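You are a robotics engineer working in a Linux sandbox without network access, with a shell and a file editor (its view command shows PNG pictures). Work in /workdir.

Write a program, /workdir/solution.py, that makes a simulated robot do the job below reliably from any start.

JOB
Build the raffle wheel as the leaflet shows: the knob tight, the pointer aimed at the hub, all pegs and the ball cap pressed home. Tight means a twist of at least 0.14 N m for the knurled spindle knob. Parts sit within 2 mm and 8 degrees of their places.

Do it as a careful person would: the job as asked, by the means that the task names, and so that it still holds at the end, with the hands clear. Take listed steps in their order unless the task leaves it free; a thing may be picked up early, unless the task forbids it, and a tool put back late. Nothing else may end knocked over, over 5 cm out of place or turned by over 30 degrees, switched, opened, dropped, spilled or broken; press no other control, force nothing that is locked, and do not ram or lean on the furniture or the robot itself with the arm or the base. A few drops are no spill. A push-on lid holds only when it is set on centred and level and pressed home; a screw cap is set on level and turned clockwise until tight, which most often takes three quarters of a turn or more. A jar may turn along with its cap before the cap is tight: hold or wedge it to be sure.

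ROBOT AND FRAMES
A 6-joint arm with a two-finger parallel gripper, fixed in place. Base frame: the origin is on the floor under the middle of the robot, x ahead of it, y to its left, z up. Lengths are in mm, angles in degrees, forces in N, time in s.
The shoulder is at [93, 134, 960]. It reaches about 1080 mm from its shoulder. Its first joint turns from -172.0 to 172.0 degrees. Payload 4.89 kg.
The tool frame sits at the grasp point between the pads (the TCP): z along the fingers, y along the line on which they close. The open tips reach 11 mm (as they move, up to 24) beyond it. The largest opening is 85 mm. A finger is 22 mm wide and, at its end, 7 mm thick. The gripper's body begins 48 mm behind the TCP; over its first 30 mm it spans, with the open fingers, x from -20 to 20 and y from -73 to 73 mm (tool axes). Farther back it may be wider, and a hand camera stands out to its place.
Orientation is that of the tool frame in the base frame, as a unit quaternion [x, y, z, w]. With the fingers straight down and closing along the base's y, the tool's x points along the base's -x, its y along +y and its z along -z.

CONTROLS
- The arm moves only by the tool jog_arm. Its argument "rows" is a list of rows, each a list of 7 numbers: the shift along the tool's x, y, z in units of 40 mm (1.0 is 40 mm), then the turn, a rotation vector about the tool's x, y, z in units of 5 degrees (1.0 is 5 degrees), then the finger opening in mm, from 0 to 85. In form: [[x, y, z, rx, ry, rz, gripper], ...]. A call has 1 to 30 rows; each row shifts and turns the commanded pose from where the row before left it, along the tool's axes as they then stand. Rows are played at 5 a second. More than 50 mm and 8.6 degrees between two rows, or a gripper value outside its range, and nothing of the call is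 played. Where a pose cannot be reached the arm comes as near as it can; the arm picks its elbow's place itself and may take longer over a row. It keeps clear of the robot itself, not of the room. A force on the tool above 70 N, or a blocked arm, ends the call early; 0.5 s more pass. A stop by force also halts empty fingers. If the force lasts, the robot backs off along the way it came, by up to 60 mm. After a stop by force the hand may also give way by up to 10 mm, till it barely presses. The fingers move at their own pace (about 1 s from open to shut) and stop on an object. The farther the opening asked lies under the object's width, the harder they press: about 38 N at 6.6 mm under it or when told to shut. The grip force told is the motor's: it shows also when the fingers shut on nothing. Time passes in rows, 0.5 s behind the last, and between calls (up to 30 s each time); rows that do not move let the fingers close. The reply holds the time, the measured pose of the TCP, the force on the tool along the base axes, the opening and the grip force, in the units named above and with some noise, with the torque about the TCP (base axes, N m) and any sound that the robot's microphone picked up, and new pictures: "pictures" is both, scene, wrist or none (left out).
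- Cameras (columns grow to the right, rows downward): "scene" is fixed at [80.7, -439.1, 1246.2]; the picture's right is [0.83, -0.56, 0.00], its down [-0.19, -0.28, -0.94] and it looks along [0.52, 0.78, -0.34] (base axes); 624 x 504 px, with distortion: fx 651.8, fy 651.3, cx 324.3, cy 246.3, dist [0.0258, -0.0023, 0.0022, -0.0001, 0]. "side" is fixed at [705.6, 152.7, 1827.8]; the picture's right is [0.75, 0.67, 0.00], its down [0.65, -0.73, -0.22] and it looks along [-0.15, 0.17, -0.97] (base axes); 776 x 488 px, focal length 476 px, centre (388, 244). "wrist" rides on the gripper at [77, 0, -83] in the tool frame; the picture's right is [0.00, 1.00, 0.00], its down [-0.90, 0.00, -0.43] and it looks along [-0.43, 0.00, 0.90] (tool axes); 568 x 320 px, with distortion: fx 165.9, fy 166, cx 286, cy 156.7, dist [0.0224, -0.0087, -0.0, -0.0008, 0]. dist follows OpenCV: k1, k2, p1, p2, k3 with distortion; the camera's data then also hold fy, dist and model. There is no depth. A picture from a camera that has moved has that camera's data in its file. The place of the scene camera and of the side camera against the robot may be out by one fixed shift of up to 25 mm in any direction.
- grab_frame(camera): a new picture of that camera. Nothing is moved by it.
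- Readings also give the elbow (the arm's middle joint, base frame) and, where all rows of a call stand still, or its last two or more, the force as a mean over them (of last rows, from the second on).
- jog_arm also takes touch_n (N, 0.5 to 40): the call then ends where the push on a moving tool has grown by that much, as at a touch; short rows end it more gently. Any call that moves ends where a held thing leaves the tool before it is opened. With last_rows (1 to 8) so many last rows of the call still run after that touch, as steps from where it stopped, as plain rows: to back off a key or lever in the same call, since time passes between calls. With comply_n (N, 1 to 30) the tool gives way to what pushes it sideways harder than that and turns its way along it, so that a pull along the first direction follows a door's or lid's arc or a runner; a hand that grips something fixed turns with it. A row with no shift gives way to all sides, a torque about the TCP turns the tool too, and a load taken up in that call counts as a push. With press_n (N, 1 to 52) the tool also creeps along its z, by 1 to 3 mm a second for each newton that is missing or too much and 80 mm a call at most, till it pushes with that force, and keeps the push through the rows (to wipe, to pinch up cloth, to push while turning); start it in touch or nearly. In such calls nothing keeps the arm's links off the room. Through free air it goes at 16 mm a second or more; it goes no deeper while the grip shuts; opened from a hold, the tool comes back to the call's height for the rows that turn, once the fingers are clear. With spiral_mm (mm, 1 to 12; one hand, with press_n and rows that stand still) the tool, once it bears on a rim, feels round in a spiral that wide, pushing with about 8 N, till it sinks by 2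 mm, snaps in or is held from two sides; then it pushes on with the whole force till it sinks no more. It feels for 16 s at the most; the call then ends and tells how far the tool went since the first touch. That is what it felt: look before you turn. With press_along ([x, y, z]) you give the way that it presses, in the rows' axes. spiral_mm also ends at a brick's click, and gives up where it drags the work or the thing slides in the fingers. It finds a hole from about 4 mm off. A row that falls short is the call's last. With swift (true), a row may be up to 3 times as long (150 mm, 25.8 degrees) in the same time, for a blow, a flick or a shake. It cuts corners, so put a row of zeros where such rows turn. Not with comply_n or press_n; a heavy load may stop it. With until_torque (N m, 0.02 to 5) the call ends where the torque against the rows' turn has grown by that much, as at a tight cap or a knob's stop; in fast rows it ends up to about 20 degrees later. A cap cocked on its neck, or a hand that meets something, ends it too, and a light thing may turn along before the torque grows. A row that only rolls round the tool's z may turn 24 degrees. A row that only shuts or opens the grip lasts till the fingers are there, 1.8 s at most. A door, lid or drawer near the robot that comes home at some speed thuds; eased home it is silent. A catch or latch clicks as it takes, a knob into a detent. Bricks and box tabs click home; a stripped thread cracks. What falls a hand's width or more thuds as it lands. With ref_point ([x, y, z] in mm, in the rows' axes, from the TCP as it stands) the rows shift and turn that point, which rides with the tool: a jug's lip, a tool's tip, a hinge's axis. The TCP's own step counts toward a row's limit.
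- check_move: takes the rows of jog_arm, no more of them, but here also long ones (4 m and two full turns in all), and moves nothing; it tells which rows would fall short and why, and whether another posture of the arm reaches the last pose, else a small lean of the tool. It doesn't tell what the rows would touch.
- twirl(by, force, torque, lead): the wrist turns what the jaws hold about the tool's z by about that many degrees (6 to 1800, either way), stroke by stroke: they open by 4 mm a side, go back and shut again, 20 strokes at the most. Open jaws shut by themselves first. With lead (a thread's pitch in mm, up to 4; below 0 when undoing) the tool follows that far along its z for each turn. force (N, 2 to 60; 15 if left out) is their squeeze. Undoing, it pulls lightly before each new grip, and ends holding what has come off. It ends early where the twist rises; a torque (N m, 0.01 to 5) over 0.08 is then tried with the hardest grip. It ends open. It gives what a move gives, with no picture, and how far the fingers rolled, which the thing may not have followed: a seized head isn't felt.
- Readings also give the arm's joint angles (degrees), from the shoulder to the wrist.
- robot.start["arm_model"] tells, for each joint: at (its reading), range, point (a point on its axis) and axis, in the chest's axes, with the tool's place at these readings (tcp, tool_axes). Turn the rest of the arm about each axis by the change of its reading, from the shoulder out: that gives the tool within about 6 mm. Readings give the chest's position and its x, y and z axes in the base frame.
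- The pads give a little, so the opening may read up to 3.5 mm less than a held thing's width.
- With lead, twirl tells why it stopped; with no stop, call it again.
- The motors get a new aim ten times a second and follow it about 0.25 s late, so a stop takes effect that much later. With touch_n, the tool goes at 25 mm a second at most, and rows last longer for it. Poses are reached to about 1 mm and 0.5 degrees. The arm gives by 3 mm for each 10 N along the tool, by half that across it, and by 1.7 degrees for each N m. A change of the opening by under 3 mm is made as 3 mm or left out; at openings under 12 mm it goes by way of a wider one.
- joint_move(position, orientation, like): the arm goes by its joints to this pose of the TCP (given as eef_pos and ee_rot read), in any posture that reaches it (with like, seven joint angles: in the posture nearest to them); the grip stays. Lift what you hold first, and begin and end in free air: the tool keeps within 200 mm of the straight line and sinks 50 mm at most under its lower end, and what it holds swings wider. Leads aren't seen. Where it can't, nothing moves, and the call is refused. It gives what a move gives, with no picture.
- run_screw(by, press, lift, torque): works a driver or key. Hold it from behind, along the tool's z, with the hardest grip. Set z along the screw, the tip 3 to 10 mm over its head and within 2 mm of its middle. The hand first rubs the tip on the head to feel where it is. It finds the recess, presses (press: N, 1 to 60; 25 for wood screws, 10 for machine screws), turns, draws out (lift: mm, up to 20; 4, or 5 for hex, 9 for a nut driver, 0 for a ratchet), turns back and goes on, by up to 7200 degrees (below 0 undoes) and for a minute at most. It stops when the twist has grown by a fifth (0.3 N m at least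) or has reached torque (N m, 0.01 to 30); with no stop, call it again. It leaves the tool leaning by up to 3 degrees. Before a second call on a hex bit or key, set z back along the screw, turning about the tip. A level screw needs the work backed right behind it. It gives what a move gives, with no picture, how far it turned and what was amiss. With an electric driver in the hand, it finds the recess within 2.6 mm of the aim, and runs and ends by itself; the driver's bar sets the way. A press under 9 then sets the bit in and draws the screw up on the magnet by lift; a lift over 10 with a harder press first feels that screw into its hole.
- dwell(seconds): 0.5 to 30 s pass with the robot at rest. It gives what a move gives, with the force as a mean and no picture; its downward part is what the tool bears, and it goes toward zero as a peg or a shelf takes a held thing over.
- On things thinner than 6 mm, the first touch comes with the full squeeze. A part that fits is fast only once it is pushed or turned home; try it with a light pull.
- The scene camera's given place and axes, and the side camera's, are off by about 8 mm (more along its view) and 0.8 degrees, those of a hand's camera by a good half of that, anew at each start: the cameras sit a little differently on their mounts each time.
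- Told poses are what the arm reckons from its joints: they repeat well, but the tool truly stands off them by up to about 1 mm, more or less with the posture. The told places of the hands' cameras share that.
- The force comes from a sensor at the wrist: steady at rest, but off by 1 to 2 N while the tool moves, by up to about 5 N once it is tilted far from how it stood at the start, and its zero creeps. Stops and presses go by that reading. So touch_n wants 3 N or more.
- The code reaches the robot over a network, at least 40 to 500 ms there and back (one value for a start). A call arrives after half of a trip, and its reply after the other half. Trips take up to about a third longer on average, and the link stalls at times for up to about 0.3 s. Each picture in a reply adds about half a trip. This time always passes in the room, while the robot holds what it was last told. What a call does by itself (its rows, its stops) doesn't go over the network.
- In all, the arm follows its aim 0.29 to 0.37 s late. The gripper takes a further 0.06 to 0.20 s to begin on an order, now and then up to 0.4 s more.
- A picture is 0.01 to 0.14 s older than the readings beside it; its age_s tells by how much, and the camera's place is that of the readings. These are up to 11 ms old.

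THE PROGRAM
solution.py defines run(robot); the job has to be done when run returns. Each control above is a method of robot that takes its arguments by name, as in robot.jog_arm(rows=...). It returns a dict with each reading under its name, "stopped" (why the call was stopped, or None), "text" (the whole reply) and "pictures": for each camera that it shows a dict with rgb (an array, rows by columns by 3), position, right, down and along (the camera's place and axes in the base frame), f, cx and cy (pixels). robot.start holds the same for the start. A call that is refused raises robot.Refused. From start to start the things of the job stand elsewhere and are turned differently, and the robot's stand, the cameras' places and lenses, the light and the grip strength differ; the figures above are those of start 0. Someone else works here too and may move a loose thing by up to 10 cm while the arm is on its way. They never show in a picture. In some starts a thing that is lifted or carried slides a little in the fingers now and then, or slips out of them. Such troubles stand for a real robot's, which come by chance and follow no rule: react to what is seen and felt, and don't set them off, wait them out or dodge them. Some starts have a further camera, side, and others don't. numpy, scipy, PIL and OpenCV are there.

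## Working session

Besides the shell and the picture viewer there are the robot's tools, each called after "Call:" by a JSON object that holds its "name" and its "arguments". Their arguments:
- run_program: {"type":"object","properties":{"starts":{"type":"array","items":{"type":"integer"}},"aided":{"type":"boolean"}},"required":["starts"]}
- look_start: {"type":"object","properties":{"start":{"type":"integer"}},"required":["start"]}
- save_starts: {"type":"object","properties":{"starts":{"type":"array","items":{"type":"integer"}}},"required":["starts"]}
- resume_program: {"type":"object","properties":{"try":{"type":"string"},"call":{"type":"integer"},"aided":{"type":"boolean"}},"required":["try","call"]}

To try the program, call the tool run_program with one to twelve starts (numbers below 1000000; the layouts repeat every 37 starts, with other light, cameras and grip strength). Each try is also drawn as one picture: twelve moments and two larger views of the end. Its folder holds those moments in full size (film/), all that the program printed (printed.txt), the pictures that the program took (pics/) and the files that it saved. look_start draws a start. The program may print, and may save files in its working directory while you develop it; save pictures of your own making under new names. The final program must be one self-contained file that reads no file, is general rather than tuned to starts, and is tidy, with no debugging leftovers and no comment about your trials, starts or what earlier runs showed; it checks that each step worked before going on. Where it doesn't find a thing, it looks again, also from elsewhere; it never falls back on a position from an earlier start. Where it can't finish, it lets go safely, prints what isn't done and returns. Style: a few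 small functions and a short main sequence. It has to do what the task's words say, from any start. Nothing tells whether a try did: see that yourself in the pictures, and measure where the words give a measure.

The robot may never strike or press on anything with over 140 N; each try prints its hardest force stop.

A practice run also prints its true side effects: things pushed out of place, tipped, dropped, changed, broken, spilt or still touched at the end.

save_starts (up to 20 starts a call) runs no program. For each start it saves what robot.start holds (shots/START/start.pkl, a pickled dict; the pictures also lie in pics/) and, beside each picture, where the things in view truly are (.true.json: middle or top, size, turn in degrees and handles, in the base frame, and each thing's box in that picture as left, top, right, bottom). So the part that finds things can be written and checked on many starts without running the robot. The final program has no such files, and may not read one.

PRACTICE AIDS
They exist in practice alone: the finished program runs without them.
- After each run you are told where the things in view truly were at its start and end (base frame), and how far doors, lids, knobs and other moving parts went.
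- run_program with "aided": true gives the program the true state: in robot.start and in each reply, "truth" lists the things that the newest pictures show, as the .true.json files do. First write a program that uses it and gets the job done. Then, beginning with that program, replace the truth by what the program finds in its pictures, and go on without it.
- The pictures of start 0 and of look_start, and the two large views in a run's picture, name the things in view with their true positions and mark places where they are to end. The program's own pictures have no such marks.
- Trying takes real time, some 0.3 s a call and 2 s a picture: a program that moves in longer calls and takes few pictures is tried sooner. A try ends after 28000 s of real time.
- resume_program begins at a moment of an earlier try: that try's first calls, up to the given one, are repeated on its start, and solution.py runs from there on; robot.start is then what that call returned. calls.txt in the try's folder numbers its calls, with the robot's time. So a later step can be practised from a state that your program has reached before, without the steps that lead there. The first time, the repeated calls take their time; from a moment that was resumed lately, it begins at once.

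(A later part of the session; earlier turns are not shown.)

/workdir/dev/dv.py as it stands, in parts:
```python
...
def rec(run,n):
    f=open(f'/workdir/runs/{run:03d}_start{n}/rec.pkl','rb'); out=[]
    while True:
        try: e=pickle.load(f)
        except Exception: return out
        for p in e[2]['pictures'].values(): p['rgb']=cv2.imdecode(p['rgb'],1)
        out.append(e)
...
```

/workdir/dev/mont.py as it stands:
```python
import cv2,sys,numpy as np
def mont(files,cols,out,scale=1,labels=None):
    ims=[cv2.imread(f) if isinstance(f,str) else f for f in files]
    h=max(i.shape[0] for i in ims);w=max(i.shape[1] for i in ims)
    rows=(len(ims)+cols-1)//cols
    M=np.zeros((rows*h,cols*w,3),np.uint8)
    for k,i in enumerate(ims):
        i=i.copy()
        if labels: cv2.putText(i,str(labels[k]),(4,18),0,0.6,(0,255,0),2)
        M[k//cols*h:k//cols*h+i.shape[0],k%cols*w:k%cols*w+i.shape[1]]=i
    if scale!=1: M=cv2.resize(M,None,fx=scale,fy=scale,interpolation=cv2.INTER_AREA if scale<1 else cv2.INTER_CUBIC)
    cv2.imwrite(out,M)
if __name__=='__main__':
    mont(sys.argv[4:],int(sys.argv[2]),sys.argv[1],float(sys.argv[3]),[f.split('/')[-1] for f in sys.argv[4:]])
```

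Call:
{"name": "run_program", "arguments": {"starts": [118,119,120,121,122,123,124,125,140,141,143,146], "aided": true}}

```text
start 118: the program ran to its end; ended at 376 s after 169 calls; force stops 0; side effects: none; picture: runs/019_start118/film.png
truly, at the start (base frame, mm): raffle wheel base middle [400.0, 440.0, 790.0], turned 0.0 degrees; brass thrust collar middle [686.0, 352.0, 755.0], turned 77.0 degrees; number wheel middle [97.0, 398.0, 766.0], turned 9.0 degrees; blue fibre washer middle [433.0, 240.0, 752.0], turned -167.0 degrees; green pillar middle [830.0, 426.0, 765.0], turned -180.0 degrees; brass pointer middle [616.0, 354.0, 755.0], turned 25.0 degrees; knurled spindle knob middle [628.0, 276.0, 760.0], turned 66.0 degrees; wheel peg middle [587.0, 454.0, 756.0], turned 93.0 degrees; wheel peg middle [667.0, 459.0, 772.0], turned 0.0 degrees; wheel peg middle [613.0, 413.0, 756.0], turned -178.0 degrees; wheel peg middle [777.0, 391.0, 756.0], turned -112.0 degrees; wheel peg middle [621.0, 505.0, 772.0], turned 0.0 degrees; wheel peg middle [667.0, 505.0, 772.0], turned 0.0 degrees; wheel peg middle [713.0, 505.0, 772.0], turned 0.0 degrees; wheel peg middle [834.0, 480.0, 756.0], turned -15.0 degrees; wheel peg middle [588.0, 545.0, 756.0], turned -51.0 degrees
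truly, at the end (base frame, mm): raffle wheel base middle [400.0, 440.0, 790.0], turned 0.0 degrees; brass thrust collar middle [686.0, 352.0, 755.0], turned 77.0 degrees; number wheel middle [97.0, 398.0, 766.0], turned 9.0 degrees; blue fibre washer middle [433.0, 240.0, 752.0], turned -167.0 degrees; green pillar middle [830.0, 426.0, 765.0], turned -180.0 degrees; brass pointer middle [616.0, 354.0, 755.0], turned 25.0 degrees; knurled spindle knob middle [628.0, 276.0, 760.0], turned 66.0 degrees; wheel peg middle [708.0, 285.0, 756.0], turned -45.0 degrees; wheel peg middle [667.0, 459.0, 772.0], turned 0.0 degrees; wheel peg middle [613.0, 413.0, 756.0], turned -178.0 degrees; wheel peg middle [628.0, 203.0, 756.0], turned 134.0 degrees; wheel peg middle [621.0, 505.0, 772.0], turned 0.0 degrees; wheel peg middle [667.0, 505.0, 772.0], turned 0.0 degrees; wheel peg middle [713.0, 505.0, 772.0], turned 0.0 degrees; wheel peg middle [834.0, 480.0, 756.0], turned -15.0 degrees; wheel peg middle [777.0, 391.0, 756.0], turned 44.0 degrees
nudged
ALL FREE
cpu 114

start 119: the program ran to its end; ended at 865 s after 413 calls; force stops 0; side effects: rw knob on the floor; picture: runs/019_start119/film.png
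truly, at the start (base frame, mm): raffle wheel base middle [388.0, 371.0, 790.0], turned 98.0 degrees; brass thrust collar middle [802.0, 397.0, 755.0], turned 153.0 degrees; number wheel middle [82.0, 386.0, 766.0], turned -95.0 degrees; blue fibre washer middle [611.0, 399.0, 752.0], turned -96.0 degrees; green pillar middle [821.0, 474.0, 765.0], turned 155.0 degrees; brass pointer middle [714.0, 347.0, 755.0], turned -19.0 degrees; knurled spindle knob middle [708.0, 258.0, 760.0], turned -132.0 degrees; wheel peg middle [571.0, 469.0, 756.0], turned -105.0 degrees; wheel peg middle [651.0, 367.0, 756.0], turned 85.0 degrees; wheel peg middle [713.0, 459.0, 772.0], turned 0.0 degrees; wheel peg middle [759.0, 459.0, 772.0], turned 0.0 degrees; wheel peg middle [621.0, 505.0, 772.0], turned 0.0 degrees; wheel peg middle [667.0, 505.0, 772.0], turned 0.0 degrees; wheel peg middle [713.0, 505.0, 772.0], turned 0.0 degrees; wheel peg middle [759.0, 505.0, 772.0], turned 0.0 degrees; wheel peg middle [591.0, 552.0, 756.0], turned 157.0 degrees
truly, at the end (base frame, mm): raffle wheel base middle [388.0, 371.0, 790.0], turned 98.0 degrees; brass thrust collar middle [802.0, 397.0, 755.0], turned 153.0 degrees; number wheel middle [82.0, 386.0, 766.0], turned -95.0 degrees; blue fibre washer middle [611.0, 399.0, 752.0], turned -96.0 degrees; green pillar middle [821.0, 474.0, 765.0], turned 155.0 degrees; brass pointer middle [714.0, 347.0, 755.0], turned -19.0 degrees; knurled spindle knob middle [569.0, -817.0, 15.0], turned -101.0 degrees; wheel peg middle [571.0, 469.0, 756.0], turned -105.0 degrees; wheel peg middle [651.0, 367.0, 756.0], turned 85.0 degrees; wheel peg middle [713.0, 459.0, 772.0], turned 0.0 degrees; wheel peg middle [759.0, 459.0, 772.0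], turned 0.0 degrees; wheel peg middle [621.0, 505.0, 772.0], turned 0.0 degrees; wheel peg middle [667.0, 505.0, 772.0], turned 0.0 degrees; wheel peg middle [713.0, 505.0, 772.0], turned 0.0 degrees; wheel peg middle [759.0, 505.0, 772.0], turned 0.0 degrees; wheel peg middle [591.0, 552.0, 756.0], turned 157.0 degrees
Setback: there was no room to grip the knob
Setback: there was no room to grip the knob
Setback: there was no room to grip the knob
Setback: there was no room to grip the knob
Setback: there was no room to grip the knob
Setback: no knob was found
Not done: knob
cpu 285

start 120: the program ran to its end; ended at 46 s after 34 calls; force stops 0; side effects: none; picture: runs/019_start120/film.png
truly, at the start (base frame, mm): raffle wheel base middle [450.0, 490.0, 790.0], turned 0.0 degrees; brass thrust collar middle [790.0, 387.0, 755.0], turned 116.0 degrees; number wheel middle [110.0, 457.0, 766.0], turned 13.0 degrees; blue fibre washer middle [876.0, 545.0, 752.0], turned 80.0 degrees; green pillar middle [726.0, 395.0, 765.0], turned 19.0 degrees; brass pointer middle [702.0, 332.0, 755.0], turned -166.0 degrees; knurled spindle knob middle [777.0, 294.0, 760.0], turned 116.0 degrees; wheel peg middle [649.0, 415.0, 756.0], turned -150.0 degrees; wheel peg middle [710.0, 446.0, 756.0], turned -130.0 degrees; wheel peg middle [796.0, 461.0, 756.0], turned 48.0 degrees; wheel peg middle [940.0, 565.0, 756.0], turned 119.0 degrees; wheel peg middle [671.0, 555.0, 772.0], turned 0.0 degrees; wheel peg middle [717.0, 555.0, 772.0], turned 0.0 degrees; wheel peg middle [763.0, 555.0, 772.0], turned 0.0 degrees; wheel peg middle [882.0, 479.0, 756.0], turned 91.0 degrees; wheel peg middle [671.0, 601.0, 772.0], turned 0.0 degrees
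truly, at the end (base frame, mm): raffle wheel base middle [450.0, 490.0, 790.0], turned 0.0 degrees; brass thrust collar middle [790.0, 387.0, 755.0], turned 116.0 degrees; number wheel middle [142.0, 514.0, 766.0], turned 13.0 degrees; blue fibre washer middle [876.0, 545.0, 752.0], turned 80.0 degrees; green pillar middle [726.0, 395.0, 765.0], turned 19.0 degrees; brass pointer middle [702.0, 332.0, 755.0], turned -166.0 degrees; knurled spindle knob middle [777.0, 294.0, 760.0], turned 116.0 degrees; wheel peg middle [649.0, 415.0, 756.0], turned -150.0 degrees; wheel peg middle [710.0, 446.0, 756.0], turned -130.0 degrees; wheel peg middle [796.0, 461.0, 756.0], turned 48.0 degrees; wheel peg middle [940.0, 565.0, 756.0], turned 119.0 degrees; wheel peg middle [671.0, 555.0, 772.0], turned 0.0 degrees; wheel peg middle [717.0, 555.0, 772.0], turned 0.0 degrees; wheel peg middle [763.0, 555.0, 772.0], turned 0.0 degrees; wheel peg middle [882.0, 479.0, 756.0], turned 91.0 degrees; wheel peg middle [671.0, 601.0, 772.0], turned 0.0 degrees
Traceback (most recent call last):
  File "solution.py", line 1550, in run
    _run(R)
    ~~~~^^^
  File "solution.py", line 1482, in run
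    get_bearings(arm, bench, 0); survey(arm, bench, 0)
    ~~~~~~~~~~~~^^^^^^^^^^^^^^^
  File "solution.py", line 845, in get_bearings
    calibrate(arm, bench)
    ~~~~~~~~~^^^^^^^^^^^^
  File "solution.py", line 829, in calibrate
    raise Setback("the pictures of the wheel do not agree")
<run_path>.Setback: the pictures of the wheel do not agree
cpu 7

start 121: the program ran to its end; ended at 154 s after 86 calls; force stops 0; side effects: none; picture: runs/019_start121/film.png
truly, at the start (base frame, mm): raffle wheel base middle [379.0, 485.0, 790.0], turned -1.0 degrees; brass thrust collar middle [598.0, 383.0, 755.0], turned -89.0 degrees; number wheel middle [69.0, 450.0, 766.0], turned -11.0 degrees; blue fibre washer middle [850.0, 572.0, 752.0], turned -2.0 degrees; green pillar middle [441.0, 325.0, 765.0], turned -151.0 degrees; brass pointer middle [721.0, 368.0, 755.0], turned 12.0 degrees; knurled spindle knob middle [795.0, 387.0, 760.0], turned -129.0 degrees; wheel peg middle [599.0, 473.0, 756.0], turned -158.0 degrees; wheel peg middle [568.0, 343.0, 756.0], turned 173.0 degrees; wheel peg middle [675.0, 424.0, 756.0], turned 147.0 degrees; wheel peg middle [719.0, 453.0, 756.0], turned -97.0 degrees; wheel peg middle [621.0, 555.0, 772.0], turned 0.0 degrees; wheel peg middle [667.0, 555.0, 772.0], turned 0.0 degrees; wheel peg middle [713.0, 555.0, 772.0], turned 0.0 degrees; wheel peg middle [841.0, 500.0, 756.0], turned 170.0 degrees; wheel peg middle [621.0, 601.0, 772.0], turned 0.0 degrees
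truly, at the end (base frame, mm): raffle wheel base middle [379.0, 485.0, 790.0], turned -1.0 degrees; brass thrust collar middle [598.0, 383.0, 755.0], turned -89.0 degrees; number wheel middle [69.0, 450.0, 766.0], turned -11.0 degrees; blue fibre washer middle [850.0, 572.0, 752.0], turned -2.0 degrees; green pillar middle [441.0, 325.0, 765.0], turned -151.0 degrees; brass pointer middle [721.0, 368.0, 755.0], turned 12.0 degrees; knurled spindle knob middle [795.0, 387.0, 760.0], turned -129.0 degrees; wheel peg middle [599.0, 473.0, 756.0], turned -158.0 degrees; wheel peg middle [568.0, 343.0, 756.0], turned 173.0 degrees; wheel peg middle [675.0, 424.0, 756.0], turned 147.0 degrees; wheel peg middle [719.0, 453.0, 756.0], turned -97.0 degrees; wheel peg middle [621.0, 555.0, 772.0], turned 0.0 degrees; wheel peg middle [667.0, 555.0, 772.0], turned 0.0 degrees; wheel peg middle [713.0, 555.0, 772.0], turned 0.0 degrees; wheel peg middle [841.0, 500.0, 756.0], turned 170.0 degrees; wheel peg middle [621.0, 601.0, 772.0], turned 0.0 degrees
Traceback (most recent call last):
  File "solution.py", line 1550, in run
    _run(R)
    ~~~~^^^
  File "solution.py", line 1511, in run
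    else: stage(arm, bench, kind, TILTS[kind][1] if kind == 'cap' else 90)
          ~~~~~^^^^^^^^^^^^^^^^^^^^^^^^^^^^^^^^^^^^^^^^^^^^^^^^^^^^^^^^^^^
  File "solution.py", line 1462, in stage
    pick_up(arm, bench, part, plan); put_down(arm, bench, plan.goal)
    ~~~~~~~^^^^^^^^^^^^^^^^^^^^^^^^
  File "solution.py", line 1147, in pick_up
    take_hold(arm, bench, part, plan)
    ~~~~~~~~~^^^^^^^^^^^^^^^^^^^^^^^^
  File "solution.py", line 1137, in take_hold
    reach_for(arm, bench, part, plan)
    ~~~~~~~~~^^^^^^^^^^^^^^^^^^^^^^^^
  File "solution.py", line 1110, in reach_for
    arm.opening, views = widest_opening(bench.relief(without=part), part.pose @ plan.grip, plan.width), []
                                                                    ~~~~~~~~~~^~~~~~~~~~~
ValueError: matmul: Input operand 1 does not have enough dimensions (has 0, gufunc core with signature (n?,k),(k,m?)->(n?,m?) requires 1)
cpu 38

start 122: the program ran to its end; ended at 176 s after 88 calls; force stops 0; side effects: none; picture: runs/019_start122/film.png
truly, at the start (base frame, mm): raffle wheel base middle [506.0, 435.0, 790.0], turned -1.0 degrees; brass thrust collar middle [615.0, 242.0, 755.0], turned 4.0 degrees; number wheel middle [163.0, 407.0, 766.0], turned -58.0 degrees; blue fibre washer middle [554.0, 257.0, 752.0], turned -66.0 degrees; green pillar middle [697.0, 408.0, 765.0], turned 15.0 degrees; brass pointer middle [868.0, 389.0, 755.0], turned 122.0 degrees; knurled spindle knob middle [854.0, 246.0, 760.0], turned -61.0 degrees; wheel peg middle [765.0, 374.0, 756.0], turned 174.0 degrees; wheel peg middle [767.0, 459.0, 772.0], turned 0.0 degrees; wheel peg middle [794.0, 300.0, 756.0], turned -2.0 degrees; wheel peg middle [996.0, 386.0, 756.0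], turned -34.0 degrees; wheel peg middle [721.0, 505.0, 772.0], turned 0.0 degrees; wheel peg middle [767.0, 505.0, 772.0], turned 0.0 degrees; wheel peg middle [813.0, 505.0, 772.0], turned 0.0 degrees; wheel peg middle [954.0, 485.0, 756.0], turned 42.0 degrees; wheel peg middle [721.0, 551.0, 772.0], turned 0.0 degrees
truly, at the end (base frame, mm): raffle wheel base middle [506.0, 435.0, 790.0], turned -1.0 degrees; brass thrust collar middle [615.0, 242.0, 755.0], turned 4.0 degrees; number wheel middle [163.0, 407.0, 766.0], turned -58.0 degrees; blue fibre washer middle [554.0, 257.0, 752.0], turned -66.0 degrees; green pillar middle [697.0, 408.0, 765.0], turned 15.0 degrees; brass pointer middle [868.0, 389.0, 755.0], turned 122.0 degrees; knurled spindle knob middle [854.0, 246.0, 760.0], turned -61.0 degrees; wheel peg middle [765.0, 374.0, 756.0], turned 174.0 degrees; wheel peg middle [767.0, 459.0, 772.0], turned 0.0 degrees; wheel peg middle [794.0, 300.0, 756.0], turned -2.0 degrees; wheel peg middle [996.0, 386.0, 756.0], turned -34.0 degrees; wheel peg middle [721.0, 505.0, 772.0], turned 0.0 degrees; wheel peg middle [767.0, 505.0, 772.0], turned 0.0 degrees; wheel peg middle [813.0, 505.0, 772.0], turned 0.0 degrees; wheel peg middle [954.0, 485.0, 756.0], turned 42.0 degrees; wheel peg middle [721.0, 551.0, 772.0], turned 0.0 degrees
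Traceback (most recent call last):
  File "solution.py", line 1550, in run
    _run(R)
    ~~~~^^^
  File "solution.py", line 1511, in run
    else: stage(arm, bench, kind, TILTS[kind][1] if kind == 'cap' else 90)
          ~~~~~^^^^^^^^^^^^^^^^^^^^^^^^^^^^^^^^^^^^^^^^^^^^^^^^^^^^^^^^^^^
  File "solution.py", line 1462, in stage
    pick_up(arm, bench, part, plan); put_down(arm, bench, plan.goal)
    ~~~~~~~^^^^^^^^^^^^^^^^^^^^^^^^
  File "solution.py", line 1147, in pick_up
    take_hold(arm, bench, part, plan)
    ~~~~~~~~~^^^^^^^^^^^^^^^^^^^^^^^^
  File "solution.py", line 1137, in take_hold
    reach_for(arm, bench, part, plan)
    ~~~~~~~~~^^^^^^^^^^^^^^^^^^^^^^^^
  File "solution.py", line 1110, in reach_for
    arm.opening, views = widest_opening(bench.relief(without=part), part.pose @ plan.grip, plan.width), []
                                                                    ~~~~~~~~~~^~~~~~~~~~~
ValueError: matmul: Input operand 1 does not have enough dimensions (has 0, gufunc core with signature (n?,k),(k,m?)->(n?,m?) requires 1)
cpu 38

start 123: the program ran to its end; ended at 1050 s after 456 calls; force stops 0; side effects: rw collar on the floor; picture: runs/019_start123/film.png
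truly, at the start (base frame, mm): raffle wheel base middle [450.0, 490.0, 790.0], turned 0.0 degrees; brass thrust collar middle [696.0, 315.0, 755.0], turned -49.0 degrees; number wheel middle [86.0, 451.0, 766.0], turned 4.0 degrees; blue fibre washer middle [878.0, 427.0, 752.0], turned -122.0 degrees; green pillar middle [481.0, 302.0, 765.0], turned 23.0 degrees; brass pointer middle [730.0, 425.0, 755.0], turned 32.0 degrees; knurled spindle knob middle [841.0, 319.0, 760.0], turned -108.0 degrees; wheel peg middle [648.0, 453.0, 756.0], turned 119.0 degrees; wheel peg middle [653.0, 392.0, 756.0], turned 19.0 degrees; wheel peg middle [763.0, 509.0, 772.0], turned 0.0 degrees; wheel peg middle [790.0, 427.0, 756.0], turned -180.0 degrees; wheel peg middle [631.0, 518.0, 756.0], turned -101.0 degrees; wheel peg middle [717.0, 555.0, 772.0], turned 0.0 degrees; wheel peg middle [763.0, 555.0, 772.0], turned 0.0 degrees; wheel peg middle [902.0, 511.0, 756.0], turned 170.0 degrees; wheel peg middle [632.0, 586.0, 756.0], turned 162.0 degrees
truly, at the end (base frame, mm): raffle wheel base middle [450.0, 490.0, 790.0], turned 0.0 degrees; brass thrust collar middle [372.0, -707.0, 16.0], turned -132.0 degrees; number wheel middle [86.0, 451.0, 766.0], turned 4.0 degrees; blue fibre washer middle [878.0, 427.0, 752.0], turned -122.0 degrees; green pillar middle [481.0, 302.0, 765.0], turned 23.0 degrees; brass pointer middle [730.0, 425.0, 755.0], turned 32.0 degrees; knurled spindle knob middle [841.0, 319.0, 760.0], turned -108.0 degrees; wheel peg middle [648.0, 453.0, 756.0], turned 119.0 degrees; wheel peg middle [653.0, 392.0, 756.0], turned 19.0 degrees; wheel peg middle [763.0, 509.0, 772.0], turned 0.0 degrees; wheel peg middle [790.0, 427.0, 756.0],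 turned -180.0 degrees; wheel peg middle [631.0, 518.0, 756.0], turned -101.0 degrees; wheel peg middle [717.0, 555.0, 772.0], turned 0.0 degrees; wheel peg middle [763.0, 555.0, 772.0], turned 0.0 degrees; wheel peg middle [902.0, 511.0, 756.0], turned 170.0 degrees; wheel peg middle [632.0, 586.0, 756.0], turned 162.0 degrees
Setback: there was no room to grip the collar
Setback: there was no room to grip the collar
Setback: there was no room to grip the collar
Setback: the arm fell short
Setback: there was no room to grip the collar
Setback: no collar was found
Not done: collar
cpu 241

start 124: the program ran to its end; ended at 531 s after 187 calls; force stops 0; side effects: none; picture: runs/019_start124/film.png
truly, at the start (base frame, mm): raffle wheel base middle [453.0, 432.0, 790.0], turned -1.0 degrees; brass thrust collar middle [720.0, 303.0, 755.0], turned 0.0 degrees; number wheel middle [100.0, 429.0, 766.0], turned 3.0 degrees; blue fibre washer middle [524.0, 249.0, 752.0], turned -33.0 degrees; green pillar middle [676.0, 253.0, 765.0], turned 135.0 degrees; brass pointer middle [716.0, 364.0, 755.0], turned 20.0 degrees; knurled spindle knob middle [840.0, 275.0, 760.0], turned -83.0 degrees; wheel peg middle [688.0, 421.0, 756.0], turned -77.0 degrees; wheel peg middle [787.0, 410.0, 756.0], turned -178.0 degrees; wheel peg middle [763.0, 459.0, 772.0], turned 0.0 degrees; wheel peg middle [865.0, 467.0, 756.0], turned -91.0 degrees; wheel peg middle [641.0, 518.0, 756.0], turned 62.0 degrees; wheel peg middle [717.0, 505.0, 772.0], turned 0.0 degrees; wheel peg middle [763.0, 505.0, 772.0], turned 0.0 degrees; wheel peg middle [809.0, 505.0, 772.0], turned 0.0 degrees; wheel peg middle [671.0, 551.0, 772.0], turned 0.0 degrees
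truly, at the end (base frame, mm): raffle wheel base middle [453.0, 432.0, 790.0], turned -1.0 degrees; brass thrust collar middle [428.0, 433.0, 776.0], turned -30.0 degrees; number wheel middle [427.0, 432.0, 797.0], turned -1.0 degrees; blue fibre washer middle [427.0, 432.0, 815.0], turned -30.0 degrees; green pillar middle [676.0, 253.0, 765.0], turned 135.0 degrees; brass pointer middle [716.0, 364.0, 755.0], turned 20.0 degrees; knurled spindle knob middle [428.0, 432.0, 831.0], turned -96.0 degrees; wheel peg middle [688.0, 421.0, 756.0], turned -77.0 degrees; wheel peg middle [839.0, 276.0, 756.0], turned 135.0 degrees; wheel peg middle [763.0, 459.0, 772.0], turned 0.0 degrees; wheel peg middle [865.0, 467.0, 756.0], turned -91.0 degrees; wheel peg middle [641.0, 518.0, 756.0], turned 62.0 degrees; wheel peg middle [717.0, 505.0, 772.0], turned 0.0 degrees; wheel peg middle [763.0, 505.0, 772.0], turned 0.0 degrees; wheel peg middle [809.0, 505.0, 772.0], turned 0.0 degrees; wheel peg middle [671.0, 551.0, 772.0], turned 0.0 degrees
a peg stands in the pointer's way
None 45.6 3.2000000000000455
cpu 52

start 125: the program ran to its end; ended at 278 s after 143 calls; force stops 0; side effects: none; picture: runs/019_start125/film.png
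truly, at the start (base frame, mm): raffle wheel base middle [400.0, 440.0, 790.0], turned 0.0 degrees; brass thrust collar middle [622.0, 257.0, 755.0], turned -150.0 degrees; number wheel middle [84.0, 383.0, 766.0], turned 15.0 degrees; blue fibre washer middle [882.0, 521.0, 752.0], turned 10.0 degrees; green pillar middle [552.0, 265.0, 765.0], turned -140.0 degrees; brass pointer middle [770.0, 361.0, 755.0], turned 10.0 degrees; knurled spindle knob middle [663.0, 349.0, 760.0], turned -131.0 degrees; wheel peg middle [592.0, 406.0, 756.0], turned 166.0 degrees; wheel peg middle [670.0, 407.0, 756.0], turned -165.0 degrees; wheel peg middle [713.0, 459.0, 772.0], turned 0.0 degrees; wheel peg middle [852.0, 442.0, 756.0], turned -180.0 degrees; wheel peg middle [621.0, 505.0, 772.0], turned 0.0 degrees; wheel peg middle [667.0, 505.0, 772.0], turned 0.0 degrees; wheel peg middle [713.0, 505.0, 772.0], turned 0.0 degrees; wheel peg middle [805.0, 439.0, 756.0], turned -58.0 degrees; wheel peg middle [621.0, 551.0, 772.0], turned 0.0 degrees
truly, at the end (base frame, mm): raffle wheel base middle [400.0, 440.0, 790.0], turned 0.0 degrees; brass thrust collar middle [622.0, 257.0, 755.0], turned -150.0 degrees; number wheel middle [84.0, 383.0, 766.0], turned 15.0 degrees; blue fibre washer middle [882.0, 521.0, 752.0], turned 10.0 degrees; green pillar middle [552.0, 265.0, 765.0], turned -140.0 degrees; brass pointer middle [432.0, 378.0, 776.0], turned 8.0 degrees; knurled spindle knob middle [663.0, 349.0, 760.0], turned -131.0 degrees; wheel peg middle [592.0, 406.0, 756.0], turned 166.0 degrees; wheel peg middle [670.0, 407.0, 756.0], turned -165.0 degrees; wheel peg middle [713.0, 459.0, 772.0], turned 0.0 degrees; wheel peg middle [852.0, 442.0, 756.0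], turned -180.0 degrees; wheel peg middle [621.0, 505.0, 772.0], turned 0.0 degrees; wheel peg middle [667.0, 505.0, 772.0], turned 0.0 degrees; wheel peg middle [713.0, 505.0, 772.0], turned 0.0 degrees; wheel peg middle [805.0, 439.0, 756.0], turned -58.0 degrees; wheel peg middle [621.0, 551.0, 772.0], turned 0.0 degrees
DELIVERED 267.4
The raffle wheel is built.
cpu 64

start 140: the program ran to its end; ended at 1177 s after 547 calls; force stops 0; side effects: rw knob on the floor; picture: runs/019_start140/film.png
truly, at the start (base frame, mm): raffle wheel base middle [500.0, 431.0, 790.0], turned -2.0 degrees; brass thrust collar middle [886.0, 309.0, 755.0], turned 172.0 degrees; number wheel middle [148.0, 364.0, 766.0], turned -77.0 degrees; blue fibre washer middle [948.0, 513.0, 752.0], turned -140.0 degrees; green pillar middle [694.0, 264.0, 765.0], turned 160.0 degrees; brass pointer middle [810.0, 363.0, 755.0], turned 16.0 degrees; knurled spindle knob middle [745.0, 279.0, 760.0], turned 92.0 degrees; wheel peg middle [733.0, 350.0, 756.0], turned -180.0 degrees; wheel peg middle [767.0, 459.0, 772.0], turned 0.0 degrees; wheel peg middle [750.0, 398.0, 756.0], turned -45.0 degrees; wheel peg middle [886.0, 367.0, 756.0], turned 163.0 degrees; wheel peg middle [721.0, 505.0, 772.0], turned 0.0 degrees; wheel peg middle [767.0, 505.0, 772.0], turned 0.0 degrees; wheel peg middle [813.0, 505.0, 772.0], turned 0.0 degrees; wheel peg middle [931.0, 497.0, 757.0], turned -77.0 degrees; wheel peg middle [684.0, 537.0, 756.0], turned -88.0 degrees
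truly, at the end (base frame, mm): raffle wheel base middle [500.0, 431.0, 790.0], turned -2.0 degrees; brass thrust collar middle [886.0, 309.0, 755.0], turned 172.0 degrees; number wheel middle [148.0, 364.0, 766.0], turned -77.0 degrees; blue fibre washer middle [948.0, 513.0, 752.0], turned -140.0 degrees; green pillar middle [694.0, 264.0, 765.0], turned 160.0 degrees; brass pointer middle [810.0, 363.0, 755.0], turned 16.0 degrees; knurled spindle knob middle [1215.0, 167.0, 10.0], turned 178.0 degrees; wheel peg middle [733.0, 350.0, 756.0], turned -180.0 degrees; wheel peg middle [767.0, 459.0, 772.0], turned 0.0 degrees; wheel peg middle [750.0, 398.0, 756.0], turned -45.0 degrees; wheel peg middle [982.0, 360.0, 756.0], turned 73.0 degrees; wheel peg middle [721.0, 505.0, 772.0], turned 0.0 degrees; wheel peg middle [767.0, 505.0, 772.0], turned 0.0 degrees; wheel peg middle [813.0, 505.0, 772.0], turned 0.0 degrees; wheel peg middle [931.0, 497.0, 757.0], turned -77.0 degrees; wheel peg middle [684.0, 537.0, 756.0], turned -88.0 degrees
Setback: there was no room to grip the knob
Setback: there was no room to grip the knob
Setback: there was no room to grip the knob
Setback: there was no room to grip the knob
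Setback: no knob was found
Setback: no knob was found
Not done: knob
cpu 304

start 141: the program ran to its end; ended at 338 s after 166 calls; force stops 0; side effects: rw peg4 on the floor; rw peg8 on the floor; picture: runs/019_start141/film.png
truly, at the start (base frame, mm): raffle wheel base middle [350.0, 540.0, 790.0], turned 0.0 degrees; brass thrust collar middle [829.0, 395.0, 755.0], turned -120.0 degrees; number wheel middle [-22.0, 547.0, 766.0], turned -90.0 degrees; blue fibre washer middle [558.0, 471.0, 752.0], turned -42.0 degrees; green pillar middle [563.0, 377.0, 765.0], turned -143.0 degrees; brass pointer middle [692.0, 481.0, 755.0], turned 98.0 degrees; knurled spindle knob middle [745.0, 489.0, 760.0], turned 2.0 degrees; wheel peg middle [571.0, 559.0, 772.0], turned 0.0 degrees; wheel peg middle [617.0, 559.0, 772.0], turned 0.0 degrees; wheel peg middle [663.0, 559.0, 772.0], turned 0.0 degrees; wheel peg middle [618.0, 436.0, 756.0], turned 75.0 degrees; wheel peg middle [532.0, 591.0, 756.0], turned 14.0 degrees; wheel peg middle [617.0, 605.0, 772.0], turned 0.0 degrees; wheel peg middle [663.0, 605.0, 772.0], turned 0.0 degrees; wheel peg middle [709.0, 605.0, 772.0], turned 0.0 degrees; wheel peg middle [534.0, 623.0, 756.0], turned 124.0 degrees
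truly, at the end (base frame, mm): raffle wheel base middle [350.0, 540.0, 790.0], turned 0.0 degrees; brass thrust collar middle [829.0, 395.0, 755.0], turned -120.0 degrees; number wheel middle [-22.0, 547.0, 766.0], turned -90.0 degrees; blue fibre washer middle [558.0, 471.0, 752.0], turned -42.0 degrees; green pillar middle [563.0, 377.0, 765.0], turned -143.0 degrees; brass pointer middle [692.0, 481.0, 755.0], turned 98.0 degrees; knurled spindle knob middle [745.0, 489.0, 760.0], turned 2.0 degrees; wheel peg middle [571.0, 559.0, 772.0], turned 0.0 degrees; wheel peg middle [617.0, 559.0, 772.0], turned 0.0 degrees; wheel peg middle [663.0, 559.0, 772.0], turned 0.0 degrees; wheel peg middle [618.0, 436.0, 756.0], turned 75.0 degrees; wheel peg middle [768.0, 275.0, 6.0], turned -91.0 degrees; wheel peg middle [617.0, 605.0, 772.0], turned 0.0 degrees; wheel peg middle [663.0, 605.0, 772.0], turned 0.0 degrees; wheel peg middle [709.0, 605.0, 772.0], turned 0.0 degrees; wheel peg middle [304.0, 74.0, 6.0], turned -118.0 degrees
nudged
ALL FREE
cpu 101

start 143: the program ran to its end; ended at 230 s after 104 calls; force stops 0; side effects: none; picture: runs/019_start143/film.png
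truly, at the start (base frame, mm): raffle wheel base middle [700.0, -134.0, 790.0], turned -135.0 degrees; brass thrust collar middle [531.0, -19.0, 755.0], turned -54.0 degrees; number wheel middle [927.0, 151.0, 766.0], turned -148.0 degrees; blue fibre washer middle [462.0, -80.0, 752.0], turned -138.0 degrees; green pillar middle [446.0, -526.0, 765.0], turned -138.0 degrees; brass pointer middle [486.0, -225.0, 755.0], turned 84.0 degrees; knurled spindle knob middle [356.0, -285.0, 760.0], turned 110.0 degrees; wheel peg middle [565.0, -274.0, 756.0], turned 51.0 degrees; wheel peg middle [525.0, -337.0, 772.0], turned -135.0 degrees; wheel peg middle [385.0, -324.0, 756.0], turned 70.0 degrees; wheel peg middle [380.0, -392.0, 756.0], turned 157.0 degrees; wheel peg middle [593.0, -292.0, 756.0], turned 105.0 degrees; wheel peg middle [557.0, -369.0, 772.0], turned -135.0 degrees; wheel peg middle [525.0, -402.0, 772.0], turned -135.0 degrees; wheel peg middle [492.0, -434.0, 772.0], turned -135.0 degrees; wheel peg middle [622.0, -369.0, 772.0], turned -135.0 degrees
truly, at the end (base frame, mm): raffle wheel base middle [700.0, -134.0, 790.0], turned -135.0 degrees; brass thrust collar middle [531.0, -19.0, 755.0], turned -54.0 degrees; number wheel middle [927.0, 151.0, 766.0], turned -148.0 degrees; blue fibre washer middle [462.0, -80.0, 752.0], turned -138.0 degrees; green pillar middle [446.0, -526.0, 765.0], turned -138.0 degrees; brass pointer middle [486.0, -225.0, 755.0], turned 84.0 degrees; knurled spindle knob middle [356.0, -285.0, 760.0], turned 110.0 degrees; wheel peg middle [390.0, -206.0, 756.0], turned -45.0 degrees; wheel peg middle [525.0, -337.0, 772.0], turned -135.0 degrees; wheel peg middle [385.0, -324.0, 756.0], turned 70.0 degrees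; wheel peg middle [380.0, -392.0, 756.0], turned 157.0 degrees; wheel peg middle [269.0, -405.0, 756.0], turned -90.0 degrees; wheel peg middle [557.0, -369.0, 772.0], turned -135.0 degrees; wheel peg middle [525.0, -402.0, 772.0], turned -135.0 degrees; wheel peg middle [492.0, -434.0, 772.0], turned -135.0 degrees; wheel peg middle [622.0, -369.0, 772.0], turned -135.0 degrees
ALL FREE
cpu 54

start 146: the program ran to its end; ended at 952 s after 421 calls; force stops 0; side effects: none; picture: runs/019_start146/film.png
truly, at the start (base frame, mm): raffle wheel base middle [500.0, 440.0, 790.0], turned 0.0 degrees; brass thrust collar middle [939.0, 286.0, 755.0], turned 16.0 degrees; number wheel middle [114.0, 378.0, 766.0], turned 105.0 degrees; blue fibre washer middle [484.0, 257.0, 752.0], turned -71.0 degrees; green pillar middle [620.0, 253.0, 765.0], turned 141.0 degrees; brass pointer middle [848.0, 355.0, 755.0], turned 37.0 degrees; knurled spindle knob middle [797.0, 258.0, 760.0], turned -72.0 degrees; wheel peg middle [721.0, 459.0, 772.0], turned 0.0 degrees; wheel peg middle [784.0, 388.0, 756.0], turned -66.0 degrees; wheel peg middle [848.0, 414.0, 756.0], turned -93.0 degrees; wheel peg middle [962.0, 489.0, 756.0], turned 12.0 degrees; wheel peg middle [691.0, 534.0, 756.0], turned 91.0 degrees; wheel peg middle [767.0, 505.0, 772.0], turned 0.0 degrees; wheel peg middle [813.0, 505.0, 772.0], turned 0.0 degrees; wheel peg middle [976.0, 413.0, 756.0], turned 40.0 degrees; wheel peg middle [721.0, 551.0, 772.0], turned 0.0 degrees
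truly, at the end (base frame, mm): raffle wheel base middle [500.0, 440.0, 790.0], turned 0.0 degrees; brass thrust collar middle [939.0, 286.0, 755.0], turned 16.0 degrees; number wheel middle [114.0, 378.0, 766.0], turned 105.0 degrees; blue fibre washer middle [484.0, 257.0, 752.0], turned -71.0 degrees; green pillar middle [620.0, 253.0, 765.0], turned 141.0 degrees; brass pointer middle [848.0, 355.0, 755.0], turned 37.0 degrees; knurled spindle knob middle [797.0, 258.0, 760.0], turned -72.0 degrees; wheel peg middle [721.0, 459.0, 772.0], turned 0.0 degrees; wheel peg middle [784.0, 388.0, 756.0], turned -66.0 degrees; wheel peg middle [848.0, 414.0, 756.0], turned -93.0 degrees; wheel peg middle [962.0, 489.0, 756.0], turned 12.0 degrees; wheel peg middle [691.0, 534.0, 756.0], turned 91.0 degrees; wheel peg middle [767.0, 505.0, 772.0], turned 0.0 degrees; wheel peg middle [813.0, 505.0, 772.0], turned 0.0 degrees; wheel peg middle [976.0, 413.0, 756.0], turned 40.0 degrees; wheel peg middle [721.0, 551.0, 772.0], turned 0.0 degrees
Setback: there was no room to grip the cap
Setback: there was no room to grip the cap
Setback: there was no room to grip the cap
Setback: there was no room to grip the cap
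Setback: there was no room to grip the cap
Setback: there was no room to grip the cap
Not done: cap
cpu 239
```

```bash
cd /workdir; for n in 119 123 140 146; do echo == $n; grep -E "STAGE|examine|nudge|SETBACK|cost|stopover|^\[[0-9 ]+\] (knob|cap|collar) 1" runs/019_start$n/dbg.txt | cut -c1-170 | sed -n '4,24p'; done
```

```text
== 119
[79 125] cap 1 [0.94]
[79 125] STAGE knob 90 203.04
[129 210] collar 1 [0.82 0.43 0.4 ]
[135 234]  examine pillar 0.37 [816.93 466.84 765.84] [(0.81, 1.0), (0.6, -0.0)]
[135 234] knob 1 [0.85 0.54 0.49]
[141 261]  examine knob 0.85 [629.   248.96 765.81] [(0.35, 1.0), (0.52, 0.7), (0.86, -0.0), (0.41, -1.0)]
[141 261] cap 1 [0.93 0.35 0.2 ]
[141 261] knob [628.94 249.65 765.81] True cost inf
[141 261]  stopover inf
[141 261]  nudge (array([601.06, 233.55, 777.84]), array([640.03, 256.05, 777.84]), array([-0.87, -0.5 , -0.  ]))
[145 288] SETBACK there was no room to grip the knob
[185 337] collar 1 [0.8  0.44 0.31]
[185 337] knob 1 [0.82 0.48 0.48]
[191 375]  examine knob 0.82 [659.96 262.15 765.81] [(0.4, 1.0), (0.5, 0.7), (0.84, 0.0), (0.42, -1.0)]
[191 375] cap 1 [0.95]
[191 375] knob [660.39 261.8  765.81] True cost inf
[191 375]  stopover inf
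[191 375]  nudge (array([679.76, 281.16, 777.84]), array([647.94, 249.34, 777.84]), array([-0.71,  0.71, -0.  ]))
[195 403] SETBACK there was no room to grip the knob
[235 450] collar 1 [0.79 0.43 0.33]
[235 450] knob 1 [0.84 0.51 0.44]
== 123
[72 120] STAGE collar 90 199.98
[122 236] collar 1 [0.78 0.49 0.49]
[128 259]  examine collar 0.78 [601.2  306.93 766.51] [(0.81, 0.0)]
[128 259] knob 1 [0.82 0.46 0.41]
[134 286]  examine washer 0.59 [876.99 425.79 753.01] [(0.7, 1.0)]
[134 286] cap 1 [0.81 0.41]
[134 286] collar [601.37 306.92 766.51] True cost inf
[134 286]  stopover inf
[134 286]  nudge (array([601.37, 337.65, 777.51]), array([601.37, 292.65, 777.51]), array([ 0.,  1., -0.]))
[138 311] SETBACK there was no room to grip the collar
[178 381] collar 1 [0.7  0.49 0.48]
[184 404]  examine collar 0.7 [608.44 278.44 766.51] [(0.68, -0.0)]
[184 404] knob 1 [0.83 0.47 0.42]
[190 430]  examine washer 0.57 [877.23 425.95 753.01] [(0.71, 1.0)]
[190 430] cap 1 [0.78]
[196 454]  examine peg 0.57 [654.57 390.8  756.51] [(0.81, -0.0), (0.37, 1.0), (0.45, -1.0)]
[196 454] collar [608.69 277.87 766.51] True cost inf
[196 454]  stopover inf
[196 454]  nudge (array([616.  , 305.14, 777.51]), array([604.35, 261.67, 777.51]), array([ 0.97, -0.26, -0.  ]))
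[200 471] SETBACK there was no room to grip the collar
[240 532] collar 1 [0.48 0.46 0.46]
== 140
[85 139]  examine washer 0.54 [946.92 513.47 753.31] [(0.61, 1.0)]
[85 139] cap 1 [0.74]
[91 160]  examine peg 0.62 [750.51 397.87 756.81] [(0.69, 0.0), (0.37, 1.0), (0.4, -1.0)]
[97 173]  examine peg 0.6 [683.79 537.45 756.81] [(0.74, -0.0), (0.38, 1.0), (0.42, -1.0)]
[146 240] collar 1 [0.71 0.47 0.37]
[146 240] knob 1 [0.64 0.6  0.56]
[152 276]  examine knob 0.64 [504.79 328.24 781.21] [(0.77, 1.0), (0.65, 0.7), (0.48, -0.0), (0.8, -1.0)]
[159 294]  examine washer 0.6 [946.97 513.16 753.31] [(0.68, 1.0)]
[159 294] cap 1 [0.66]
[165 315]  examine peg 0.59 [ 70.35 389.19 768.31] [(0.37, -0.0), (0.4, -1.0)]
[172 335]  examine peg 0.57 [981.58 360.8  756.81] [(0.73, -0.0), (0.29, 1.0), (0.32, -1.0)]
[179 351]  examine peg 0.55 [992.34 500.06 756.81] [(0.89, 0.0), (0.33, 1.0), (0.31, -1.0)]
[179 351] knob [505.41 328.74 781.21] False cost inf
[179 351]  stopover 233.39
[192 380] knob [744.48 279.48 765.72] True cost inf
[192 380]  stopover inf
[192 380]  nudge (array([726.09, 297.86, 777.75]), array([757.91, 266.05, 777.75]), array([ 0.71, -0.71, -0.  ]))
[196 397] SETBACK there was no room to grip the knob
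[236 455] collar 1 [0.69 0.46 0.36]
[236 455] knob 1 [0.82 0.63 0.63]
[242 491]  examine knob 0.82 [771.81 251.76 765.78] [(0.37, 1.0), (0.42, 0.7), (0.85, -0.0), (0.37, -1.0)]
== 146
[79 152]  examine peg 0.6 [847.59 413.9  756.35] [(0.71, -0.0), (0.27, 1.0), (0.29, -1.0)]
[128 228] collar 1 [0.77 0.45 0.42]
[128 228] knob 1 [0.83 0.43 0.39]
[128 228] cap 1 [0.76 0.52 0.31]
[134 261]  examine cap 0.76 [598.99 398.18 779.49] [(0.53, 1.0), (0.93, 0.1)]
[140 281]  examine peg 0.62 [847.89 414.04 756.35] [(0.72, -0.0), (0.31, 1.0), (0.37, -1.0)]
[140 281] cap [599.28 397.44 779.49] True cost inf
[140 281]  stopover inf
[140 281]  nudge (array([628.91, 397.44, 797.76]), array([583.91, 397.44, 797.76]), array([ 0.,  1., -0.]))
[144 298] SETBACK there was no room to grip the cap
[184 363] collar 1 [0.72 0.55 0.45]
[184 363] knob 1 [0.84 0.52 0.48]
[184 363] cap 1 [0.8  0.49 0.32]
[190 397]  examine cap 0.8 [564.43 410.24 779.5 ] [(0.59, 1.0), (0.89, 0.1)]
[196 418]  examine peg 0.59 [690.64 534.84 756.35] [(0.7, 0.0), (0.47, 1.0), (0.45, -1.0)]
[196 418] cap [564.62 409.85 779.5 ] True cost inf
[196 418]  stopover inf
[196 418]  nudge (array([538.38, 416.88, 797.76]), array([581.85, 405.23, 797.76]), array([-0.97,  0.26, -0.  ]))
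[200 434] SETBACK there was no room to grip the cap
[240 495] collar 1 [0.76 0.51 0.46]
[240 495] knob 1 [0.9  0.45 0.42]
```

```bash
cd /workdir; for n in 118 141; do echo == $n; grep -E "examine|nudge|SETBACK|^\[[0-9 ]+\] peg" runs/019_start$n/dbg.txt | cut -c1-190; done; echo == 124; sed -n '/wheel off/,$p' runs/019_start124/dbg.txt | cut -c1-150; grep twirl runs/019_start124/dbg.txt | cut -c1-150
```

```text
== 118
[78 128]  examine pillar 0.36 [837.23 427.06 765.82] [(0.92, 1.0), (0.65, 0.0)]
[78 128] peg 5 [0.72 0.7  0.69 0.67 0.63 0.56 0.48]
[78 128] peg [776.58 390.74 756.82] 177.2
[91 186] peg [588.07 544.1  756.82] inf
[91 186] peg [586.51 454.26 756.82] 288.73
[103 227]  nudge (array([582.07, 514.06, 777.82]), array([582.07, 559.06, 777.82]), array([-1.,  0., -0.]))
[151 313]  examine collar 0.81 [685.25 351.69 755.82] [(0.79, 1.0), (0.32, -0.0)]
[157 333]  examine pillar 0.36 [835.68 426.95 765.82] [(0.85, 1.0), (0.55, 0.0)]
[157 333] peg 5 [0.83 0.79 0.76 0.74 0.72 0.48 0.42]
[157 333] peg [588.81 575.06 756.82] 164.58
== 141
[73 94] peg 4 [0.86 0.7  0.67 0.64 0.56 0.54]
[73 94] peg [816.81 567.15 756.71] 173.03
[87 154] peg [532.48 590.94 756.71] 261.9
[100 188] peg [533.62 622.81 756.71] inf
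[100 188]  nudge (array([533.62, 590.74, 777.71]), array([533.62, 635.74, 777.71]), array([-1.,  0., -0.]))
[148 274]  examine collar 0.76 [829.74 394.71 755.71] [(0.9, 1.0), (0.36, 0.0)]
[148 274] peg 4 [0.79 0.72 0.71 0.55 0.46 0.44]
[154 308]  examine peg 0.55 [ 38.72 583.8  768.21] [(0.38, -1.0)]
[154 308] peg [536.75 657.32 756.71] 292.33
== 124
[179 460]   wheel off by 11.71
[181 461]   refresh wheel 0.95 [-0.1   0.27  0.24] [ 0.06 -0.04 -0.02]
[181 461]   wheel off by 11.74
[183 462]   refresh wheel 0.95 [ 0.12 -0.35  0.2 ] [ 0.04 -0.06 -0.05]
[183 462]   wheel off by 11.79
[185 464]   refresh wheel 0.95 [-0.4   0.31  0.21] [ 0.07 -0.    0.05]
[185 464]   wheel off by -0.26
[161 304]    twirl None 6.63
[162 358]    twirl None 3.84
[163 418]    twirl the twist at the wrist rose to the torque asked for 0.85
```

```bash
cd /workdir; cat > /tmp/t5.py <<'E'
import sys; sys.path.insert(0,'/workdir/dev')
from dv import *
L=rec(19,141)
for i,e in enumerate(L):
    if 'put_down' in e[3]: print(i,e[3][-3:],np.round(e[2]['eef_pos']),e[2]['stopped'],e[2].get('heard'))
L=rec(19,140)
for i in (148,150,152): print([ (t['centre'],t['tilt']) for t in L[i][2]['truth'] if 'knob' in t['name']])
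for n,k in((119,'knob'),(123,'collar')):
  last=None
  for i,e in enumerate(rec(19,n)):
    for t in e[2].get('truth') or []:
        if k in t['name'] and (last is None or norm(np.array(t['centre'])-last)>5): last=np.array(t['centre']); print(n,i,last,t['tilt'],t['yaw'])
    if e[2].get('heard'): print(n,i,e[2]['heard'],e[3][-4:])
E
python /tmp/t5.py; ls runs/019_start141/film | head -20
```

```text
83 ['travel', 'follow', 'play'] [680. 361. 810.] None None
84 ['travel', 'follow', 'play'] [680. 361. 791.] None None
85 ['glide', 'follow', 'play'] [679. 360. 777.] None None
86 ['let_go', 'fingers', 'play'] [679. 360. 776.] None None
87 ['shift', 'follow', 'play'] [679. 360. 814.] None None
97 ['travel', 'follow', 'play'] [633. 277. 792.] None None
98 ['glide', 'follow', 'play'] [634. 277. 776.] None None
99 ['let_go', 'fingers', 'play'] [633. 277. 776.] None thud, thud
100 ['shift', 'follow', 'play'] [633. 277. 814.] None None
163 ['travel', 'follow', 'play'] [564. 277. 792.] None None
164 ['glide', 'follow', 'play'] [565. 277. 777.] None None
165 ['let_go', 'fingers', 'play'] [565. 278. 777.] None thud, thud
166 ['shift', 'follow', 'play'] [565. 278. 814.] None None
[]
[]
[]
119 0 [708. 258. 760.] 0 -132.0
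119 87 [709. 258. 776.] 0 -132.0
119 88 [627. 250. 779.] 90 -179.0
119 89 [627. 249. 765.] 90 -179.0
119 144 [660. 261. 764.] 90 129.0
119 194 [632. 232. 765.] 91 138.0
119 244 [668. 240. 765.] 88 99.0
119 301 [678. 203. 764.] 90 105.0
119 351 [ 637. -480.   15.] 90 79.0
119 351 thud, thud ['nudge', 'glide', 'follow', 'play']
119 352 [ 594. -696.   15.] 90 -101.0
119 353 [ 573. -798.   15.] 90 -101.0
119 354 [ 569. -817.   15.] 90 -101.0
123 0 [696. 315. 755.] 0 -49.0
123 80 [695. 315. 770.] 0 -49.0
123 81 [601. 307. 783.] 90 -140.0
123 82 [601. 307. 767.] 90 -139.0
123 137 [609. 278. 765.] 90 -167.0
123 199 [ 554. -169.   81.] 78 -37.0
123 199 thud ['nudge', 'glide', 'follow', 'play']
123 200 [ 409. -667.   16.] 90 48.0
123 201 [ 372. -707.   16.] 90 -132.0
00_0s.png
01_23s.png
02_38s.png
03_62s.png
04_81s.png
05_131s.png
06_148s.png
07_188s.png
08_214s.png
09_254s.png
10_299s.png
11_338s.png
```

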